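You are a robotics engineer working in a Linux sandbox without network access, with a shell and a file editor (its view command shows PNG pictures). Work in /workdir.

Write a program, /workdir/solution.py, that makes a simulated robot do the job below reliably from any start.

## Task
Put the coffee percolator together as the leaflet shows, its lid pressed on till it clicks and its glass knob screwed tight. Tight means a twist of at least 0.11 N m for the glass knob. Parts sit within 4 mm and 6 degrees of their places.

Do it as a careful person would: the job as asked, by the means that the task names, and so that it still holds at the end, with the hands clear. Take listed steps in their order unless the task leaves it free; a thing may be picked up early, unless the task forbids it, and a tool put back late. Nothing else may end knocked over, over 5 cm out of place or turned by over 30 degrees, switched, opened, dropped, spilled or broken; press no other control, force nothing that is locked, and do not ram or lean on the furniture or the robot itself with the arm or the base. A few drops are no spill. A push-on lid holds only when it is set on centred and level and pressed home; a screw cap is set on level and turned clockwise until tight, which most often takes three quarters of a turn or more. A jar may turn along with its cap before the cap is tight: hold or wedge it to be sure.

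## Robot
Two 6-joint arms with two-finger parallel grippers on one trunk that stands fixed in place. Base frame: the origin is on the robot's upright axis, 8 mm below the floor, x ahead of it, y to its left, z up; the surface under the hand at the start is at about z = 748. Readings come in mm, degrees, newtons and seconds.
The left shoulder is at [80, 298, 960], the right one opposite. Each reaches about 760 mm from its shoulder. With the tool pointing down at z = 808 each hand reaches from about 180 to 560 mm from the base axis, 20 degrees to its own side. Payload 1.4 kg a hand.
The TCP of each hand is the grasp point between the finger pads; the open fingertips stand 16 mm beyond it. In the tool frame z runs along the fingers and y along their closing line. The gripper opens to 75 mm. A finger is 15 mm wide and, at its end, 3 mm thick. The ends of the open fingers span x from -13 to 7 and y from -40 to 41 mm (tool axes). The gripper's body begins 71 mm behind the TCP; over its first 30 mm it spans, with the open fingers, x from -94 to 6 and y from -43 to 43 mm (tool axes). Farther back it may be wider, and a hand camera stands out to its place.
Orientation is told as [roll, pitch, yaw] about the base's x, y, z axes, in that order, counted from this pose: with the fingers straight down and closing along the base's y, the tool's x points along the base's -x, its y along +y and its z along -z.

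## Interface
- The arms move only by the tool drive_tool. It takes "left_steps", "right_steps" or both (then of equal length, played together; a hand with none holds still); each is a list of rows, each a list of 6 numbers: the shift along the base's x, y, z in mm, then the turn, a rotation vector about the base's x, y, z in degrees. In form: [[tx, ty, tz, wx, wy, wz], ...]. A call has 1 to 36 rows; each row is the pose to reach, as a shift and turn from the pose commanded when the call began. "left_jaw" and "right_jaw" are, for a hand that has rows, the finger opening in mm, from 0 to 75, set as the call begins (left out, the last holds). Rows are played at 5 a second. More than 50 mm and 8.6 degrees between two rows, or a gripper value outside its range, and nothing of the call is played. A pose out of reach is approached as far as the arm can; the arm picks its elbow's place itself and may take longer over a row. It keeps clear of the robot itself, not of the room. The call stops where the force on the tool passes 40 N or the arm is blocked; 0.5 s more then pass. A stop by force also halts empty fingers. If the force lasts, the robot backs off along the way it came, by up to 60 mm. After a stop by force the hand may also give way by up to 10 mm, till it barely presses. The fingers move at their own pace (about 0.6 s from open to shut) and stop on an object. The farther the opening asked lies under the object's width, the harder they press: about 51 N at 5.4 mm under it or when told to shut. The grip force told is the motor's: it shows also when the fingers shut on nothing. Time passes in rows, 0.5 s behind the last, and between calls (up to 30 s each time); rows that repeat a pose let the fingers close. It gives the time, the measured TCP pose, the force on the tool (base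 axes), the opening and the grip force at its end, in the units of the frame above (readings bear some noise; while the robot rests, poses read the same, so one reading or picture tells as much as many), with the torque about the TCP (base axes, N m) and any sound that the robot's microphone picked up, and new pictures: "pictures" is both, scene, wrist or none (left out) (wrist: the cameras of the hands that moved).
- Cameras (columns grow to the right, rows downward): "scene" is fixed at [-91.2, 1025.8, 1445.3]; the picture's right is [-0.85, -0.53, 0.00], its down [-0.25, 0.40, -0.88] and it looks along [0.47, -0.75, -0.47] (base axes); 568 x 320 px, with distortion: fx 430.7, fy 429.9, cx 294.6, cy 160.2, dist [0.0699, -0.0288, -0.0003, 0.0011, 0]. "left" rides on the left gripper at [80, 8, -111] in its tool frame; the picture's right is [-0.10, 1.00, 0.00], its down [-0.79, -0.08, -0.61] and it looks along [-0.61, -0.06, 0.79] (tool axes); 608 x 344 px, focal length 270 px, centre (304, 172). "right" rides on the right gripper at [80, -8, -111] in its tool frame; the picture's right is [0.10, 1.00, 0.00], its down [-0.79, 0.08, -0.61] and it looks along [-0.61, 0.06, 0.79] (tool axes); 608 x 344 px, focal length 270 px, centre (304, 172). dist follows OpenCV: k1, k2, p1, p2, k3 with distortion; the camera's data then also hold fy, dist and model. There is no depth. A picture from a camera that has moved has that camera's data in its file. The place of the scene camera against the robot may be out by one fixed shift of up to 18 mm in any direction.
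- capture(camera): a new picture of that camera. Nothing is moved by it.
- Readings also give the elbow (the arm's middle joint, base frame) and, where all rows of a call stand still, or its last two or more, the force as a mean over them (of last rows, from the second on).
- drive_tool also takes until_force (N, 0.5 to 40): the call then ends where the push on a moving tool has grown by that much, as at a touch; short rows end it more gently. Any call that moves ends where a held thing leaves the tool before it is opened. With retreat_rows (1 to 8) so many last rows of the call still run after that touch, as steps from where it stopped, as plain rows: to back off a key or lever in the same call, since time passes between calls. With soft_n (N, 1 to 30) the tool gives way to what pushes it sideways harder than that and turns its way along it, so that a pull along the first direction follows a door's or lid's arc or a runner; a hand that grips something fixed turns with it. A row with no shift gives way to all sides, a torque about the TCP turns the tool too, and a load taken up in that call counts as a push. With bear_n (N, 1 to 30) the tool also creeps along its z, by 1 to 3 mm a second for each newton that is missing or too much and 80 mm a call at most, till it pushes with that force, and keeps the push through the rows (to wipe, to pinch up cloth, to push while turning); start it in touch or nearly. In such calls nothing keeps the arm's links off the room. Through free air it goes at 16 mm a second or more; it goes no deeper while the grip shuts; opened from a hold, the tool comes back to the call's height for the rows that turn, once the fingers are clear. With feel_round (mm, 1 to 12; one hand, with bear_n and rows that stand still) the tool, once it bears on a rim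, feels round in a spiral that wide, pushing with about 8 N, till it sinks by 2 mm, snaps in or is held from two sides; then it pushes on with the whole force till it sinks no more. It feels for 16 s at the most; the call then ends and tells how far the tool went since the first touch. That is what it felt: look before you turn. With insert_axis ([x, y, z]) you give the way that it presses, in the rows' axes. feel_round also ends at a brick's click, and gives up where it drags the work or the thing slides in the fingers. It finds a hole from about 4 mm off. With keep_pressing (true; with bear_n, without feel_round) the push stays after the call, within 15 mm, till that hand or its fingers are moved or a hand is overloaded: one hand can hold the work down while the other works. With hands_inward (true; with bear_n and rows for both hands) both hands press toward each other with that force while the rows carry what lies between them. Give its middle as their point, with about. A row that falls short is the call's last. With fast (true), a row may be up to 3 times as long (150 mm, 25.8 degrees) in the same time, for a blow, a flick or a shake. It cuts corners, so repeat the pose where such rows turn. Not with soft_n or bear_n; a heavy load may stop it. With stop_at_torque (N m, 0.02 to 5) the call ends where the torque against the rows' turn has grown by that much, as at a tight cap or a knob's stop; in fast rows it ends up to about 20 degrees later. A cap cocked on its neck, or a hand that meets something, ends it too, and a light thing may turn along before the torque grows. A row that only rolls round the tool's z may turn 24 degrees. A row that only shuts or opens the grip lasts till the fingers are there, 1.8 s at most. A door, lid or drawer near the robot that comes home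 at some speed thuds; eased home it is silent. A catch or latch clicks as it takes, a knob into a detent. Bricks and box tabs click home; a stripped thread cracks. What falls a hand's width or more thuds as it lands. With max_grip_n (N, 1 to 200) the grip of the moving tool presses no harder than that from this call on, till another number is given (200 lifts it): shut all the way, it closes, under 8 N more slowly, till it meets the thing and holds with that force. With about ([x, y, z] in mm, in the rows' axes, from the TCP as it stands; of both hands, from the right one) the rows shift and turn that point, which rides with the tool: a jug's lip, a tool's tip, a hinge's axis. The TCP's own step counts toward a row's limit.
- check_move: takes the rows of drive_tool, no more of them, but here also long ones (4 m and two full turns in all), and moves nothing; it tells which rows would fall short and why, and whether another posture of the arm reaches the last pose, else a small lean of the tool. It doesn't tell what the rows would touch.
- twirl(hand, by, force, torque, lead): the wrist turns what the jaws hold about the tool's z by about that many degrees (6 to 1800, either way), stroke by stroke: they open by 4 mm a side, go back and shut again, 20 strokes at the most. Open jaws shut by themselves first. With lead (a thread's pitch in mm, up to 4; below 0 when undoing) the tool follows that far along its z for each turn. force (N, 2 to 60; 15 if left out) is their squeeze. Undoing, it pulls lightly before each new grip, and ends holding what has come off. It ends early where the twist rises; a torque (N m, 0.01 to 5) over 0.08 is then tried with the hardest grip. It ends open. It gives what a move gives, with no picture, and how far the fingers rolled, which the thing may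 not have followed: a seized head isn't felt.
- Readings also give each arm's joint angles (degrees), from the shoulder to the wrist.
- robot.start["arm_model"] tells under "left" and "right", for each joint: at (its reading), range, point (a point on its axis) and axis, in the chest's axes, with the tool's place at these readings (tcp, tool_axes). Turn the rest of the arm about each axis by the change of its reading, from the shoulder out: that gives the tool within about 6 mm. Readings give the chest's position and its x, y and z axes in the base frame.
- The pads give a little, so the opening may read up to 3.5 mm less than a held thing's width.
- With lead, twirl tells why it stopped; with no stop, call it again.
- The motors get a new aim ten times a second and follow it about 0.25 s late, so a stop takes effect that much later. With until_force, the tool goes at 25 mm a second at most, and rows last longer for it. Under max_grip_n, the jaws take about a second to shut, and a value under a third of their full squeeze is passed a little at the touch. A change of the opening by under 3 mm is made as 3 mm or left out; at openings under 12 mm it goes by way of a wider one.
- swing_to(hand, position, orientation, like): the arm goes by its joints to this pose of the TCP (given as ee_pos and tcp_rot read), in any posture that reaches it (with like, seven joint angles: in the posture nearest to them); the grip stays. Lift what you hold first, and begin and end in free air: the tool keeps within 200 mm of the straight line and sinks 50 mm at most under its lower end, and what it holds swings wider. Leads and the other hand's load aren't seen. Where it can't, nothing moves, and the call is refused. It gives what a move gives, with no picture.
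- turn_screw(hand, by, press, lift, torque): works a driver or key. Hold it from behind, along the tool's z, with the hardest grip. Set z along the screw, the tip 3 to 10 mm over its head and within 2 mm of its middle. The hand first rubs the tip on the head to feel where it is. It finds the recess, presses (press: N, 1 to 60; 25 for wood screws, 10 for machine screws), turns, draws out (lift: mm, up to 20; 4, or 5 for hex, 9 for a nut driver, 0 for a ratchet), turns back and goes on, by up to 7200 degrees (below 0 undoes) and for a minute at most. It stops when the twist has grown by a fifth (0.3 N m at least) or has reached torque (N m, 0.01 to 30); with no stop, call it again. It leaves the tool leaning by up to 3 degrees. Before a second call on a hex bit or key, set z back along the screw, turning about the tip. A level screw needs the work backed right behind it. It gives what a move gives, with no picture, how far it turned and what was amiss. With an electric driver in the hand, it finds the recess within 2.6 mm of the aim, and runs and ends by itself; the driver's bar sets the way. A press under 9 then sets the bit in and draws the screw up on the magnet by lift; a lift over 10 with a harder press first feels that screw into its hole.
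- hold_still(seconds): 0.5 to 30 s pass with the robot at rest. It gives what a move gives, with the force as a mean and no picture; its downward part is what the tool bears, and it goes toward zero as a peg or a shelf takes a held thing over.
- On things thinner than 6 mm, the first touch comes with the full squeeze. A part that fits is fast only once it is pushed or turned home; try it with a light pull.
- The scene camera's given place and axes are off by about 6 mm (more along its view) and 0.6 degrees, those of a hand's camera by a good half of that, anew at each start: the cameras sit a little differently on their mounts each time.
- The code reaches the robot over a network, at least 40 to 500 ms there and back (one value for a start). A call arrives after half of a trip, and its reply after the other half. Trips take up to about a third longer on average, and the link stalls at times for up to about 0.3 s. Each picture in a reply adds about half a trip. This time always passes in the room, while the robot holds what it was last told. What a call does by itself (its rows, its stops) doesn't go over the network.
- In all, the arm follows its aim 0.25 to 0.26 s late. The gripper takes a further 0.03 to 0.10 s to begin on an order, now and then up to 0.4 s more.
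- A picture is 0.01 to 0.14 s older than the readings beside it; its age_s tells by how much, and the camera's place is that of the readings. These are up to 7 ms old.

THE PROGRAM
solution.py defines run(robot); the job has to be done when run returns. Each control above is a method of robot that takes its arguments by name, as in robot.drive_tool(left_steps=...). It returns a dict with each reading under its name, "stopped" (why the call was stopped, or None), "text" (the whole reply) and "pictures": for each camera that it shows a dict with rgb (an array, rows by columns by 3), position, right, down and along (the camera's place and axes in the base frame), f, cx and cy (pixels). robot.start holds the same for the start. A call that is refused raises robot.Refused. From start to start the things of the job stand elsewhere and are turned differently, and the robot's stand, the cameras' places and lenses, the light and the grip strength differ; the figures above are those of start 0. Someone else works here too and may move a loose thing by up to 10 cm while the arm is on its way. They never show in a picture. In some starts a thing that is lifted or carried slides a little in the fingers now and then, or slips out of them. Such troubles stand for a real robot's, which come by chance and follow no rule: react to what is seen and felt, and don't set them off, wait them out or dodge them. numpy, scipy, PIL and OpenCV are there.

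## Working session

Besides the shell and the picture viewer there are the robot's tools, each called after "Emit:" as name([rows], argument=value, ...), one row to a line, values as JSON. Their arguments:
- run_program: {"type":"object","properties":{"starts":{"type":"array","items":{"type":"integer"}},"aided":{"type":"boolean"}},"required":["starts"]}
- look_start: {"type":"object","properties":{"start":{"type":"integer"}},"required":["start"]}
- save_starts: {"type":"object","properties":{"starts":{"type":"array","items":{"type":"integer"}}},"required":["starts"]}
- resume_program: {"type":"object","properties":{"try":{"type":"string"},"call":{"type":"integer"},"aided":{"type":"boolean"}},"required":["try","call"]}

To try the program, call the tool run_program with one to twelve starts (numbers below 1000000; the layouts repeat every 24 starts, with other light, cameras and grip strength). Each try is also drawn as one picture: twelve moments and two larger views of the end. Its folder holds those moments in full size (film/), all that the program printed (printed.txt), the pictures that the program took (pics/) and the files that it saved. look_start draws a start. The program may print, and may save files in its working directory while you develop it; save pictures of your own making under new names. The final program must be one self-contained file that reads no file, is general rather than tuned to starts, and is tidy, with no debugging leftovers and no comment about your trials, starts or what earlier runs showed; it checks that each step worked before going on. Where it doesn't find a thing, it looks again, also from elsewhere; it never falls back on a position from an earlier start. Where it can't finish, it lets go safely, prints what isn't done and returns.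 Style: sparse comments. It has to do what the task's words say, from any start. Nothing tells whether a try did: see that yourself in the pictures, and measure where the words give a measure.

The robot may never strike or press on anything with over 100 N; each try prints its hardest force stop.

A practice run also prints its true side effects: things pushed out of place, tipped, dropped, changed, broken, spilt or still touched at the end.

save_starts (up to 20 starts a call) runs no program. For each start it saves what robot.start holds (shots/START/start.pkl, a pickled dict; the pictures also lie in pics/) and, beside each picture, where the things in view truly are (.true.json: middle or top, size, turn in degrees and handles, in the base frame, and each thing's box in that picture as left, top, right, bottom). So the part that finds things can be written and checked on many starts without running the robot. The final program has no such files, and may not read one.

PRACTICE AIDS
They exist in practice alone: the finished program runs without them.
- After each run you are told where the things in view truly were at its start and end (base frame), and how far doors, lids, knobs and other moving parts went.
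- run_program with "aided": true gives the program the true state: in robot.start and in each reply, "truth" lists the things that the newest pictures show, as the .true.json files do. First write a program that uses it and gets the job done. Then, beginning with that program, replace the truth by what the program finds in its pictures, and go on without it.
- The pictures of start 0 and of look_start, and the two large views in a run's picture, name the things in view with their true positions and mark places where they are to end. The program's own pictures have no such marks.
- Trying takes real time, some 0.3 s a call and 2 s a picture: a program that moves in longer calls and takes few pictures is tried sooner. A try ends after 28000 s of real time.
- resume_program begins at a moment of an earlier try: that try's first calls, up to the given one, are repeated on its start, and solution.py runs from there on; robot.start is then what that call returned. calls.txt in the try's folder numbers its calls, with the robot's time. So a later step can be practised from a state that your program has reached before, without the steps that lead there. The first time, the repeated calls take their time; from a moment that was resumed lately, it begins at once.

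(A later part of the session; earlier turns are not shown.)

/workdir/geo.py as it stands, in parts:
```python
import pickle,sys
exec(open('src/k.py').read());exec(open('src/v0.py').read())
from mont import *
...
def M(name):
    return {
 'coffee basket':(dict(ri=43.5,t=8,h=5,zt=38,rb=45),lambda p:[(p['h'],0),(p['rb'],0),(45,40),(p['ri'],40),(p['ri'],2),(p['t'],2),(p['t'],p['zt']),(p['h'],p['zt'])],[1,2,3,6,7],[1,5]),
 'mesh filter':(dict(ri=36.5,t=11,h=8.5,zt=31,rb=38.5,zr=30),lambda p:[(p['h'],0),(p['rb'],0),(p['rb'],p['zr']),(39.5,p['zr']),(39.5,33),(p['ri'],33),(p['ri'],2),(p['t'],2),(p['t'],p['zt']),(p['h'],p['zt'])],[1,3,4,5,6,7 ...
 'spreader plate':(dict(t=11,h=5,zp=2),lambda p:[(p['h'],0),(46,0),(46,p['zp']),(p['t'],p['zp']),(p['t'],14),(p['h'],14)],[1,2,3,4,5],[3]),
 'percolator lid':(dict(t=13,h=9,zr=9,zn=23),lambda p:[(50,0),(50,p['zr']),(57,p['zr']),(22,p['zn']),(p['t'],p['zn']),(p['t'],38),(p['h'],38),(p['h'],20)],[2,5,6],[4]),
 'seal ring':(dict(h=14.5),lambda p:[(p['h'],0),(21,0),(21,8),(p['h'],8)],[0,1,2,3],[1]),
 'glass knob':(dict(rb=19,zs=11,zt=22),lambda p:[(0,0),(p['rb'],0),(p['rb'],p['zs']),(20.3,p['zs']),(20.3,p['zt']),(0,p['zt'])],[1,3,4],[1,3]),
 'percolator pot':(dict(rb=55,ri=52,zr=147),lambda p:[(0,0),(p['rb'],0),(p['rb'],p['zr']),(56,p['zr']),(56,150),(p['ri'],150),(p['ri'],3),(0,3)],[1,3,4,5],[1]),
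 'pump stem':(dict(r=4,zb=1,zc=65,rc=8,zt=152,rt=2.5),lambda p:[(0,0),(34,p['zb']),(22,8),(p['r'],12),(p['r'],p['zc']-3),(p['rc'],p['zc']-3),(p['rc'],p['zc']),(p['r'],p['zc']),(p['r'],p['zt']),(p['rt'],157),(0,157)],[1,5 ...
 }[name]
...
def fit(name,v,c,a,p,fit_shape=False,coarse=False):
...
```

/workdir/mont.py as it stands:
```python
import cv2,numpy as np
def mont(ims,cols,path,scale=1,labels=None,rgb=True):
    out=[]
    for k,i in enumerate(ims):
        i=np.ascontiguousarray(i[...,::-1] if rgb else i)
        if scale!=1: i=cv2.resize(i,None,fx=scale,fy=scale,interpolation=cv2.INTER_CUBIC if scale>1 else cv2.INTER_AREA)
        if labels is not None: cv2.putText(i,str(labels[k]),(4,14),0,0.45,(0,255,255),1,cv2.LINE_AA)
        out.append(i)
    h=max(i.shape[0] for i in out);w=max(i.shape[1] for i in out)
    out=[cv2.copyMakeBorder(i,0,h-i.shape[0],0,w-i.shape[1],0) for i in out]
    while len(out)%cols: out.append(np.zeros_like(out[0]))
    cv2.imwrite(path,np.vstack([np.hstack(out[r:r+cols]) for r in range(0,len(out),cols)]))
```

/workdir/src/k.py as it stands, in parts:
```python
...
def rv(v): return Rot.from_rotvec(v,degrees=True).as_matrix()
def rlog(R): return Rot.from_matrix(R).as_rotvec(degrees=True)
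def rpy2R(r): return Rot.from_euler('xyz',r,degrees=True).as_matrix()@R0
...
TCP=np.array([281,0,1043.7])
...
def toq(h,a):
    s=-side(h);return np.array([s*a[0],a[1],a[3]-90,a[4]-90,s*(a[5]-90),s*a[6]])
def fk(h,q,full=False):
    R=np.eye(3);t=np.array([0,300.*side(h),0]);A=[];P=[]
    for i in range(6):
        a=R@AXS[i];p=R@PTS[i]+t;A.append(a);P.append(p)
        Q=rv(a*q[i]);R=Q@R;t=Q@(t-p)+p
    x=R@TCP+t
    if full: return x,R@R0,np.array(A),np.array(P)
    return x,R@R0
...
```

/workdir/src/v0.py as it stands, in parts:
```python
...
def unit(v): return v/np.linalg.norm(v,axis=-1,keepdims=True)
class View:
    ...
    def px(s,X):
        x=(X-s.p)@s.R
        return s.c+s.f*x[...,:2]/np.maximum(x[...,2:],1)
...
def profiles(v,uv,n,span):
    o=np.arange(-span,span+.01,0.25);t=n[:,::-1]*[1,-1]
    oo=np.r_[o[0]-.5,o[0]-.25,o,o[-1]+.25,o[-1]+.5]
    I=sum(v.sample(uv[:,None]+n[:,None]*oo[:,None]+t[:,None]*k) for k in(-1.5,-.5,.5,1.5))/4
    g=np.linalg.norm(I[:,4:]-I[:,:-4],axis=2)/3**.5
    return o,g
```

```bash
cd /workdir
cat > cal1.py <<'E'
import os
os.environ['OPENBLAS_NUM_THREADS']='1'
from geo import *
from multiprocessing import Pool
cv2.setNumThreads(1)
PP={'coffee basket':{'ri': 43.74, 't': 7.54, 'h': 4.46, 'zt': 38.77, 'rb': 44.94},
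'mesh filter':{'ri': 36.48, 't': 10.74, 'h': 8.07, 'zt': 32.81, 'rb': 38.04, 'zr': 30.33},
'spreader plate':{'t': 10.99, 'h': 4.29, 'zp': 2.95},
'percolator lid':{'t': 12.6, 'h': 9, 'zr': 10.34, 'zn': 23.0},
'seal ring':{'h': 14.7},
'percolator pot':{'rb': 55.13, 'ri': 52.4, 'zr': 146.64}}
def one(s):
    out=[]
    for i,(tag,h,r,qs) in enumerate(pickle.load(open(f'runs/010_start{s}/log.pkl','rb'))):
        v=View(r['pictures'][h])
        g=cv2.GaussianBlur(v.rgb,(0,0),1).astype(int)
        dk=((g.max(2)<75)&(np.ptp(g,axis=2)<16)).astype('u1');dk[:130]=0;v.fing=cv2.morphologyEx(dk,cv2.MORPH_OPEN,np.ones((5,5)))
        for t in r['truth']:
            name=t['name']
            if name not in PP: continue
            c=np.r_[t['centre'][:2],t['foot_top_z'][0]]
            if name=='percolator pot': c[:2]-=13*np.array([np.cos(np.radians(t['yaw'])),np.sin(np.radians(t['yaw']))])
            m=v.px(np.array(t['centre']))
            if not(30<m[0]<580 and 15<m[1]<300) or v.fing[int(m[1])-8:int(m[1])+8,int(m[0])-8:int(m[0])+8].mean()>.3 or np.linalg.norm(c-v.p)>560: continue
            f=fit(name,v,c,np.array([0,0,1.]),PP[name],coarse=True)
            if f: out.append((s,i,h,name,toq(h,r[h+'_joint angles']),v.p,v.R,f[0],f[1],c,f[2],None if qs is None else qs[-1]-qs[-2],r[h+'_ee_pos'],r[h+'_tcp_rot']))
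    return out
with Pool(2) as p: pickle.dump(sum(p.map(one,range(24,36)),[]),open('res.pkl','wb'))
E
time python3 cal1.py
cat > cal2.py <<'E'
import os
os.environ['OPENBLAS_NUM_THREADS']='1'
import pickle,sys
exec(open('src/k.py').read())
from scipy.optimize import least_squares
np.set_printoptions(precision=1,suppress=True,linewidth=190,formatter={'float':lambda x:'%5.1f'%x})
D=pickle.load(open('res.pkl','rb'))
MID={'coffee basket':30,'mesh filter':20,'spreader plate':4,'percolator lid':15,'seal ring':4,'percolator pot':90}
names=list(MID)
mode=sys.argv[1]
for s in range(24,36):
    O=[o for o in D if o[0]==s and o[10]>.55]
    views={o[1]:o for o in O}
    def res(x):
        cam={}
        for i,o in views.items():
            h=o[2];y=x[:12] if h=='left' else x[12:24]
            p0,R0_=fk(h,o[4]);p,R=fk(h,o[4]+y[:6]);Q=R@R0_.T
            cam[i]=(p+Q@(o[5]-p0)+R@y[6:9],rv(R@y[9:12])@Q@o[6])
        out=[]
        for o in O:
            p,R=cam[o[1]];k=names.index(o[3])
            m=(o[7]+o[8]*MID[o[3]]-o[5])@o[6];e=(o[9]+[x[25+2*k],x[26+2*k],x[24]+MID[o[3]]]-p)@R
            out.append(np.r_[(e[:2]/e[2]-m[:2]/m[2])*270,(e[2]/m[2]-1)*100*(.2 if k==4 else .5)])
        return np.array(out)
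    sig=np.r_[np.tile(np.r_[[4]*6,[3]*3,[.4]*3] if mode=='a' else np.r_[[4]*6,[8]*3,[3]*3],2),.5,[.5]*10,3,3]
    f=least_squares(lambda x:np.r_[res(x).ravel()/.7,x/sig],np.zeros(37),loss='soft_l1',f_scale=2,max_nfev=25)
    r=res(f.x)
    print(s,len(O),'med',np.median(abs(r),0).round(2).tolist(),'90%',np.percentile(abs(r),90,0).round(2).tolist(),f.x[-2:]);print('   ',f.x[:12]);print('   ',f.x[12:24])
E
python3 cal2.py a > a.txt & python3 cal2.py b > b.txt; wait; cat a.txt; grep med b.txt
```

```text
24 52 med [0.48, 0.45, 0.44] 90% [1.18, 1.13, 1.41] [  0.6   1.7]
    [  0.4   0.6  -0.8   0.4  -0.6   1.1   5.2   1.8  -1.0   0.1   0.1  -0.0]
    [ -1.2   1.3  -2.1   2.5  -2.6  -2.7   2.0   0.5  -2.3  -0.1   0.6  -0.0]
25 52 med [0.65, 0.54, 0.42] 90% [1.39, 1.12, 1.01] [ -0.5  -1.7]
    [ -0.1   0.2  -0.7  -0.8   0.7   1.1   3.8   3.9  -2.4   0.4  -0.3  -0.1]
    [ -0.4   1.4  -2.1   2.0   0.4  -3.8   6.3   0.6 -10.5   0.5  -0.3  -0.1]
26 57 med [0.53, 0.44, 0.47] 90% [2.1, 1.5, 1.21] [  2.2   0.7]
    [  0.1   2.1  -1.1   1.4  -2.1  -0.0  -3.9   2.1  -8.2   0.3  -0.2  -0.1]
    [  0.0   0.6  -1.3  -0.8  -0.8   1.4   7.4   0.7  -1.0  -0.0  -0.6  -0.0]
27 45 med [0.48, 0.52, 0.42] 90% [1.77, 1.74, 0.9] [  1.3   0.6]
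    [  0.6   0.6   0.5   0.3   0.1   2.9  -5.6  -2.6  -0.9  -0.3  -0.1   0.1]
    [ -1.5   1.9  -1.4   3.3  -1.1  -0.1  -0.1  -2.3  -1.2  -0.0  -0.5   0.1]
28 50 med [0.47, 0.28, 0.55] 90% [1.64, 0.74, 0.98] [ -0.5  -0.1]
    [ -0.2  -0.3   0.7  -2.2  -1.4  -0.1   8.1  -7.0  -4.3  -0.6  -0.4   0.2]
    [  0.0   1.2  -1.2   0.5   1.2   0.6   1.1  -0.1  -1.5  -0.3  -0.3   0.0]
29 36 med [0.83, 0.67, 0.4] 90% [2.73, 1.94, 1.04] [  0.8  -1.8]
    [  1.4   1.1  -0.3   2.1   0.5   1.9  -0.4   0.3  -4.8   0.2   0.2   0.0]
    [ -1.5   1.8  -1.3   5.2   0.5  -2.8  -1.6   5.9  -0.8   0.7  -0.6  -0.2]
30 57 med [0.34, 0.3, 0.47] 90% [0.93, 0.87, 1.14] [  1.0  -0.6]
    [  0.4   0.6   0.1   0.5  -1.1  -2.9  -3.5  -0.3  -3.2  -0.3  -0.2  -0.0]
    [ -0.2   1.2  -0.4  -0.0  -0.4  -2.0   2.1   0.2  -5.8  -0.1  -0.3  -0.0]
31 37 med [0.75, 0.45, 0.3] 90% [1.79, 1.86, 0.8] [  0.9  -0.7]
    [  0.5   2.6  -0.8   2.3  -0.4  -1.3   3.7  -0.3 -17.1   0.0  -0.3   0.0]
    [ -1.3   1.0   0.6   0.7  -1.7  -2.7  -1.0   1.4  -8.3   0.1  -0.3  -0.1]
32 50 med [0.46, 0.43, 0.51] 90% [2.1, 1.71, 0.91] [  1.5  -0.8]
    [  0.0  -0.0  -0.0  -0.8  -0.6   1.1   5.3  -1.4  -1.2  -0.2   0.2   0.1]
    [ -0.5   2.5  -2.3   4.0   0.9   2.4  -1.6   1.5  -4.2   0.3  -0.8  -0.0]
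33 49 med [0.65, 0.65, 0.5] 90% [1.96, 1.54, 0.91] [  1.9   1.6]
    [  1.0   2.6  -0.8   2.5  -0.1   1.4  -0.4   8.5  -9.7   0.2   0.2  -0.2]
    [ -0.3   1.1  -0.2   1.1   0.8  -1.9   5.5   1.7  -8.2   0.1   0.3  -0.1]
34 37 med [0.85, 0.54, 0.6] 90% [2.15, 1.6, 0.88] [  2.3  -0.4]
    [  0.7   1.2   0.3   1.3  -1.2   0.5  -1.1  -0.8 -17.1  -0.3  -0.4   0.0]
    [ -0.9   0.9  -1.7   3.8   2.4  -0.1  -0.4  -0.6  -2.9   0.0  -0.2   0.0]
35 50 med [0.42, 0.45, 0.29] 90% [1.39, 1.08, 0.78] [  0.2   0.2]
    [ -0.8   0.3   1.4  -1.3  -2.2  -3.7  -4.6   3.0  -6.5  -0.1   0.2  -0.1]
    [  0.1   1.2  -0.5   1.1   1.2   0.6  -0.6   2.1  -9.9   0.3  -0.3  -0.1]
24 52 med [0.45, 0.38, 0.44] 90% [1.15, 1.16, 1.4] [  0.5   1.9]
25 52 med [0.58, 0.47, 0.41] 90% [1.39, 1.0, 0.99] [ -1.1  -1.6]
26 57 med [0.61, 0.42, 0.51] 90% [2.12, 1.35, 1.22] [  1.9   0.7]
27 45 med [0.51, 0.45, 0.47] 90% [1.79, 1.83, 0.95] [  1.3   0.5]
28 50 med [0.45, 0.31, 0.48] 90% [1.65, 0.62, 0.99] [ -0.7  -0.1]
29 36 med [0.66, 0.55, 0.39] 90% [3.21, 1.95, 1.15] [  1.4  -1.1]
30 57 med [0.36, 0.26, 0.49] 90% [0.97, 0.82, 1.13] [  1.0  -0.6]
31 37 med [0.81, 0.46, 0.3] 90% [1.95, 1.74, 0.72] [  0.9  -0.5]
32 50 med [0.57, 0.39, 0.57] 90% [2.03, 1.68, 0.92] [  1.1  -0.7]
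33 49 med [0.71, 0.63, 0.5] 90% [1.85, 1.55, 0.94] [  2.3   2.0]
34 37 med [0.8, 0.51, 0.58] 90% [2.02, 1.57, 0.96] [  2.2  -0.2]
35 50 med [0.42, 0.43, 0.29] 90% [1.32, 1.04, 0.77] [  0.3   0.4]
real	0m24.654s
user	0m44.558s
sys	0m2.999s
```

```bash
cd /workdir; cat > t.py <<'E'
import pickle,sys
exec(open('src/k.py').read());exec(open('src/v0.py').read())
from mont import *
L=pickle.load(open('runs/010_start30/log.pkl','rb'))
print([(i,l[0],l[1][0]) for i,l in enumerate(L)])
out=[]
for i in [2,5,12,3]:
    tag,h,r,_=L[i];v=View(r['pictures'][h]);R=rpy2R(r[h+'_tcp_rot']);p=np.array(r[h+'_ee_pos']);w=r[h+'_opening']
    s=2;im=cv2.resize((255*(v.rgb/255)**.5).astype('u1'),None,fx=s,fy=s,interpolation=cv2.INTER_CUBIC)
    for sg in(-1,1):
        for P in ([(6,28,-60),(6,7,-10),(6,2,16),(-5,1,16),(-5,0,16),(-13,0,7),(-27,0,-11),(-55,0,-40),(-95,0,-53)],[(6,0,16),(6,0,-60)]):
            P=np.array(P,float);P[:,1]=sg*(P[:,1]+w/2);uv=(v.px(p+P@R.T)+.5)*s-.5
            cv2.polylines(im,[np.round(uv).astype('i4')],False,(0,255,0))
            for q in uv: cv2.circle(im,tuple(np.round(q).astype(int)),2,(255,0,0),-1)
    out.append(im[220:,150:1110]);print(w)
mont(out,2,'pics/m.png')
E
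python3 t.py
```

```text
[(0, 'start', 'l'), (1, 'start', 'r'), (2, 'home', 'l'), (3, 'home', 'r'), (4, 'survey', 'l'), (5, 'survey', 'l'), (6, 'survey', 'l'), (7, 'survey', 'l'), (8, 'rand', 'l'), (9, 'rand', 'l'), (10, 'rand', 'l'), (11, 'rand', 'l'), (12, 'jaw', 'l'), (13, 'survey', 'r'), (14, 'survey', 'r'), (15, 'survey', 'r'), (16, 'survey', 'r'), (17, 'rand', 'r'), (18, 'rand', 'r'), (19, 'rand', 'r'), (20, 'rand', 'r'), (21, 'jaw', 'r')]
75.0
0.0
40.0
75.0
```

View /workdir/pics/m.png

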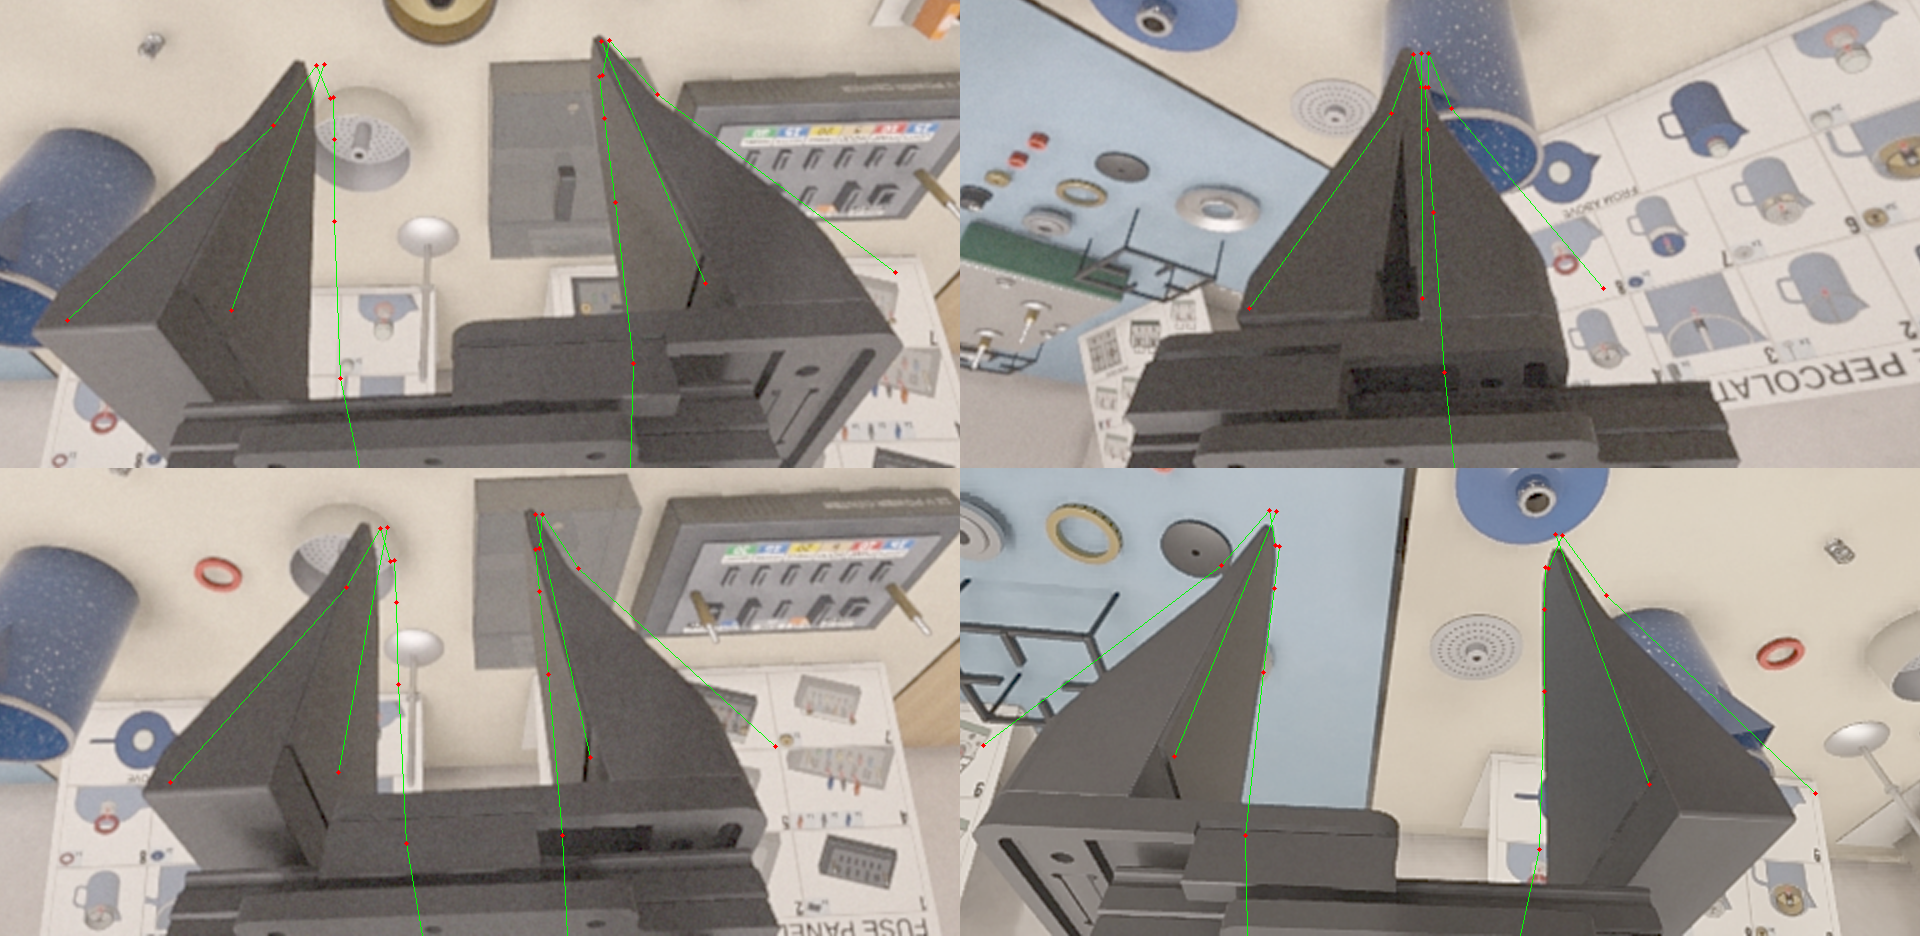

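```bash
cd /workdir
cat > fing.py <<'E'
import os
os.environ['OPENBLAS_NUM_THREADS']='1'
import pickle,sys
exec(open('src/k.py').read());exec(open('src/v0.py').read())
from mont import *
np.set_printoptions(precision=2,suppress=True,linewidth=190)
M0=np.array([(6,22,-45),(6,16,-30),(6,11,-20),(6,7,-10),(6,5,0),(6,2.5,15),(6,1.8,16),(6,0.4,16),(-5,0,16),(-13,0.3,7),(-27,0.8,-11),(-42,1.2,-28)],float)
free=[(0,1),(1,1),(2,1),(3,1),(4,1),(5,1),(6,1),(7,1),(8,1),(9,1),(10,1),(11,1)]
N=[10,8,8,6,8,1,3,8,10,14,14]
def outline(M,w):
    P=[];T=[]
    for sg in(-1,1):
        Q=M.copy();Q[:,1]=sg*(Q[:,1]+w/2)
        for i,n in enumerate(N):
            s=(np.arange(n)+.5)/n;P.append(Q[i]+s[:,None]*(Q[i+1]-Q[i]));T.append(np.tile(sg*unit(Q[i+1]-Q[i]),(n,1)))
    return np.vstack(P),np.vstack(T)
A=[]
for s in range(24,36):
    L=pickle.load(open(f'runs/010_start{s}/log.pkl','rb'))
    for hand in['left','right']:
        V=[]
        for tag,h,r,_ in L:
            if h!=hand or tag=='rand': continue
            v=View(r['pictures'][h]);R=rpy2R(r[h+'_tcp_rot']);v.p=R.T@(v.p-r[h+'_ee_pos']);v.R=R.T@v.R;v.w=r[h+'_opening']
            v.img=cv2.GaussianBlur(v.rgb.astype('f4'),(0,0),.5)/100;V.append(v)
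        p=np.mean([v.p for v in V],0);R=Rot.from_matrix([v.R for v in V]).mean().as_matrix()
        A.append(dict(s=s,h=hand,V=V[:2]+V[-3:],p=p,R=R,x=np.zeros(6)))
M=M0.copy()
def proj(a,x,P):
    v=a['V'][0];y=(P-a['p']-x[:3])@(rv(x[3:])@a['R']);return v.c+v.f*y[:,:2]/y[:,2:]
for it,sig in enumerate([10,8,6,4,3,3,2,2,2,1.5,1.5,1.5,1,1,1,1,1,1]):
    HH=np.eye(len(free));bb=np.zeros(len(free))
    for a in A:
        Js=[];Ks=[];ys=[];ws=[]
        for v in a['V']:
            P,T=outline(M,v.w);uv=proj(a,a['x'],P);n=unit(proj(a,a['x'],P+.1*T)-uv)[:,::-1]*[1,-1]
            o,g=profiles(v,uv,n,3*sig);gm=g[:,1:-1]
            sc=(gm>g[:,:-2])*(gm>=g[:,2:])*gm**2/(gm**2+.25**2)*np.exp(-.5*(o[1:-1]/sig)**2);k=sc.argmax(1);I=np.arange(len(k))
            ws.append(sc[I,k]);ys.append(o[k+1])
            Js.append(np.array([((proj(a,a['x']+e*.01,P)-uv)*n).sum(1)/.01 for e in np.eye(6)]).T)
            K=[]
            for f in free:
                M2=M.copy();M2[f]+=.01;K.append(((proj(a,a['x'],outline(M2,v.w)[0])-uv)*n).sum(1)/.01)
            Ks.append(np.array(K).T)
        J,K,y,w=np.vstack(Js),np.vstack(Ks),np.concatenate(ys),np.concatenate(ws)
        pr=4/np.array([3,3,3,.3,.3,.3])**2
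        H=J.T@(J*w[:,None])+np.diag(pr);d=np.linalg.solve(H,J.T@(w*y)-pr*a['x']);a['x']+=d
        C=J.T@(K*w[:,None]);HH+=K.T@(K*w[:,None])-C.T@np.linalg.solve(H,C);bb+=K.T@(w*(y-J@d));a['rms']=np.sqrt((w*y*y).sum()/w.sum());a['w']=w.mean()
    if it>3:
        for f,e in zip(free,np.linalg.solve(HH,bb)): M[f]+=e
print(M.round(2).tolist())
for a in A: print(a['s'],a['h'][0],a['x'],'%.2f %.2f'%(a['rms'],a['w']))
for h in['left','right']:
    B=[a for a in A if a['h']==h]
    print(np.mean([a['x'] for a in B],0),np.std([a['x'] for a in B],0),np.mean([a['p'] for a in B],0),np.std([a['p'] for a in B],0),np.std([rlog(a['R']) for a in B],0))
pickle.dump({(a['s'],a['h']):a['x'] for a in A},open('mount.pkl','wb'))
E
time python3 fing.py
```

```text
[[6.0, 20.64, -45.0], [6.0, 14.4, -30.0], [6.0, 10.19, -20.0], [6.0, 6.18, -10.0], [6.0, 4.5, 0.0], [6.0, 1.83, 15.0], [6.0, 0.67, 16.0], [6.0, -0.78, 16.0], [-5.0, -0.66, 16.0], [-13.0, -0.81, 7.0], [-27.0, -0.4, -11.0], [-42.0, 0.68, -28.0]]
24 l [2.84 3.32 4.35 0.03 0.27 0.09] 0.41 0.40
24 r [ 0.36  1.1   4.37 -0.03  0.25  0.01] 0.45 0.61
25 l [-0.37 -0.38  1.78  0.09  0.06 -0.13] 0.46 0.55
25 r [ 4.25 -1.28 -6.38  0.19  0.15 -0.01] 0.48 0.50
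26 l [-4.88 -0.44  5.15 -0.04  0.18  0.02] 0.49 0.39
26 r [ 0.72  0.35  3.82  0.17  0.09 -0.03] 0.49 0.55
27 l [-7.52 -1.42  8.68  0.04  0.13 -0.09] 0.47 0.61
27 r [-0.61 -4.84  5.65  0.19  0.15  0.23] 0.46 0.45
28 l [ 2.29 -0.66  3.34 -0.14  0.15  0.18] 0.42 0.55
28 r [-5.54 -1.52  6.43 -0.34  0.17  0.25] 0.45 0.43
29 l [ 0.69  0.97  5.54 -0.17  0.25  0.03] 0.48 0.55
29 r [-0.39 -0.25  5.15  0.11  0.06 -0.07] 0.46 0.47
30 l [-5.65  3.38  6.61  0.11 -0.01 -0.24] 0.47 0.43
30 r [ 0.96  0.59  4.86 -0.16 -0.    0.15] 0.47 0.57
31 l [4.2  0.   0.95 0.1  0.07 0.06] 0.51 0.37
31 r [-2.08  1.34  1.88 -0.06  0.08  0.03] 0.48 0.62
32 l [ 2.65 -0.95  3.75 -0.16  0.32 -0.09] 0.48 0.43
32 r [-3.23  1.38  4.4  -0.06 -0.09  0.02] 0.43 0.58
33 l [ 1.46  2.9   2.01 -0.24  0.44 -0.13] 0.47 0.41
33 r [ 3.63  1.96  0.88  0.24  0.21 -0.06] 0.45 0.57
34 l [-0.17  1.66 -2.33 -0.26  0.02  0.37] 0.44 0.40
34 r [-4.1  -3.35 -0.98 -0.16  0.13  0.09] 0.46 0.50
35 l [-4.86  1.77  6.89 -0.28  0.33  0.06] 0.46 0.46
35 r [-3.06  0.91 -0.41  0.05  0.09 -0.16] 0.44 0.53
[-0.78  0.84  3.89 -0.08  0.18  0.01] [3.76 1.65 2.88 0.14 0.13 0.16] [  79.51    6.51 -110.71] [0.04 0.06 0.08] [0.05 0.05 0.04]
[-0.76 -0.3   2.47  0.01  0.11  0.04] [2.86 1.99 3.53 0.17 0.09 0.12] [  79.73   -7.24 -109.62] [0.47 0.09 0.61] [0.05 0.05 0.04]
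real	0m13.734s
user	0m13.400s
sys	0m0.312s
```

```bash
cd /workdir && ls && cat src/k.py && cat src/v0.py
```

```text
a.txt
b.txt
cal1.py
cal2.py
fing.py
geo.py
kin.py
mont.py
mount.pkl
pics
plot.py
res.pkl
runs
shots
show.py
solution.py
src
start0
t.py
tab.py
import numpy as np
from scipy.spatial.transform import Rotation as Rot
R0=np.diag([-1.,1.,-1.])
def rv(v): return Rot.from_rotvec(v,degrees=True).as_matrix()
def rlog(R): return Rot.from_matrix(R).as_rotvec(degrees=True)
def rpy2R(r): return Rot.from_euler('xyz',r,degrees=True).as_matrix()@R0
def tool(head,pitch): return rv([0,0,head])@rv([0,-pitch,0])@R0
# internal joints: all in right-handed common convention, zero at the pose below
PTS=np.array([[60,0,919.1],[80,0,960],[80,0,1224],[325,0,1284],[325,0,1210],[325,0,1210]],float)
AXS=np.array([[0,0,1],[0,1,0],[0,1,0],[0,1,0],[-1,0,0],[0,0,-1]],float)
TCP=np.array([281,0,1043.7])
def side(h): return 1 if h=='left' else -1
def toq(h,a):
    s=-side(h);return np.array([s*a[0],a[1],a[3]-90,a[4]-90,s*(a[5]-90),s*a[6]])
def fk(h,q,full=False):
    R=np.eye(3);t=np.array([0,300.*side(h),0]);A=[];P=[]
    for i in range(6):
        a=R@AXS[i];p=R@PTS[i]+t;A.append(a);P.append(p)
        Q=rv(a*q[i]);R=Q@R;t=Q@(t-p)+p
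    x=R@TCP+t
    if full: return x,R@R0,np.array(A),np.array(P)
    return x,R@R0
def ik(h,p,R):
    W=np.array(p)-44*R[:,0]-166.3*R[:,2]-[60,300*side(h),960]
    q1=np.degrees(np.arctan2(W[1],W[0]));B=rv([0,0,-q1]);M=B@R@R0
    a,b,c=Rot.from_matrix(M).as_euler('YXZ',degrees=True)
    w=B@W+rv([0,a,0])@[0,0,74]-[20,0,0];d=np.hypot(w[0],w[2]);l1=264;l2=np.hypot(245,60)
    cs=(d*d+l1*l1-l2*l2)/(2*d*l1)
    q2=np.degrees(np.arctan2(w[0],w[2])-np.arccos(np.clip(cs,-1,1)))
    q3=np.degrees(np.arccos(np.clip((d*d-l1*l1-l2*l2)/(2*l1*l2),-1,1))-np.arctan2(245,60))
    return np.array([q1,q2,q3,a-q2-q3,-b,-c]),d
import cv2
def unit(v): return v/np.linalg.norm(v,axis=-1,keepdims=True)
class View:
    def __init__(s,pic):
        s.rgb=pic['rgb'];s.f=pic['f'];s.c=np.array([pic['cx']-0.5,pic['cy']-0.5])
        s.p=np.array(pic['position'],float)
        s.R=Rot.from_matrix(np.array([pic['right'],pic['down'],pic['along']]).T).as_matrix()
        im=np.log(s.rgb.astype('f4')+20)
        m=im.mean(2,keepdims=True)
        s.img=cv2.GaussianBlur(m+2*(im-m),(0,0),0.5)
    def px(s,X):
        x=(X-s.p)@s.R
        return s.c+s.f*x[...,:2]/np.maximum(x[...,2:],1)
    def sample(s,uv):
        uv=uv.astype('f4')
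        return cv2.remap(s.img,uv[...,0],uv[...,1],cv2.INTER_LINEAR,borderMode=cv2.BORDER_REPLICATE)
def hidden(prof,P,C):
    """Which of the points P a solid of revolution hides from C (all in its frame)."""
    D=C-P;L=np.linalg.norm(D,axis=1,keepdims=True);D=D/L
    a,b=prof,np.roll(prof,-1,0);dr,dz=(b-a).T;dz=np.where(abs(dz)<1e-3,1e-3,dz);k=dr/dz
    r0=a[:,0]+k*(P[:,2:]-a[:,1]);r1=k*D[:,2:]
    A=(D[:,:2]**2).sum(1,keepdims=True)-r1*r1;B=(P[:,:2]*D[:,:2]).sum(1,keepdims=True)-r0*r1;E=(P[:,:2]**2).sum(1,keepdims=True)-r0*r0
    disc=B*B-A*E;out=np.zeros(len(P),bool)
    for sg in(-1,1):
        t=(-B+sg*np.sqrt(np.maximum(disc,0)))/(A+1e-12)
        s=(P[:,2:]+t*D[:,2:]-a[:,1])/dz
        out|=((disc>0)&(t>0.5)&(t<L)&(s>=0)&(s<=1)).any(1)
    return out
def frame(axis,toward):
    x=unit(toward-axis*(toward@axis));return np.array([x,np.cross(axis,x),axis]).T
def contour(prof,circles,sides,C,step):
    S=[]
    for i in circles:
        n=int(np.clip(2*np.pi*prof[i,0]/step,10,160))
        S+=[(i,i,0,p) for p in (np.arange(n)+.5)*2*np.pi/n]
    for i in sides:
        (r,z),(dr,dz)=prof[i],prof[i+1]-prof[i]
        c=(r+dr/dz*(C[2]-z))/C[0]
        if abs(c)<1:
            n=int(np.clip(np.hypot(dr,dz)*C[0]/np.linalg.norm(C)/step,1,40))
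            S+=[(i,i+1,(k+.5)/n,sg*np.arccos(c)) for k in range(n) for sg in(-1,1)]
    return np.array(S)
def points(prof,S):
    a,b=prof[S[:,0].astype(int)],prof[S[:,1].astype(int)]
    r,z=(a+(b-a)*S[:,2:3]).T;c,s=np.cos(S[:,3]),np.sin(S[:,3]);d=b-a
    T=np.where(S[:,:1]==S[:,1:2],np.c_[-s,c,0*c],np.c_[d[:,0]*c,d[:,0]*s,d[:,1]])
    return np.c_[r*c,r*s,z],unit(T)
def profiles(v,uv,n,span):
    o=np.arange(-span,span+.01,0.25);t=n[:,::-1]*[1,-1]
    oo=np.r_[o[0]-.5,o[0]-.25,o,o[-1]+.25,o[-1]+.5]
    I=sum(v.sample(uv[:,None]+n[:,None]*oo[:,None]+t[:,None]*k) for k in(-1.5,-.5,.5,1.5))/4
    g=np.linalg.norm(I[:,4:]-I[:,:-4],axis=2)/3**.5
    return o,g
```

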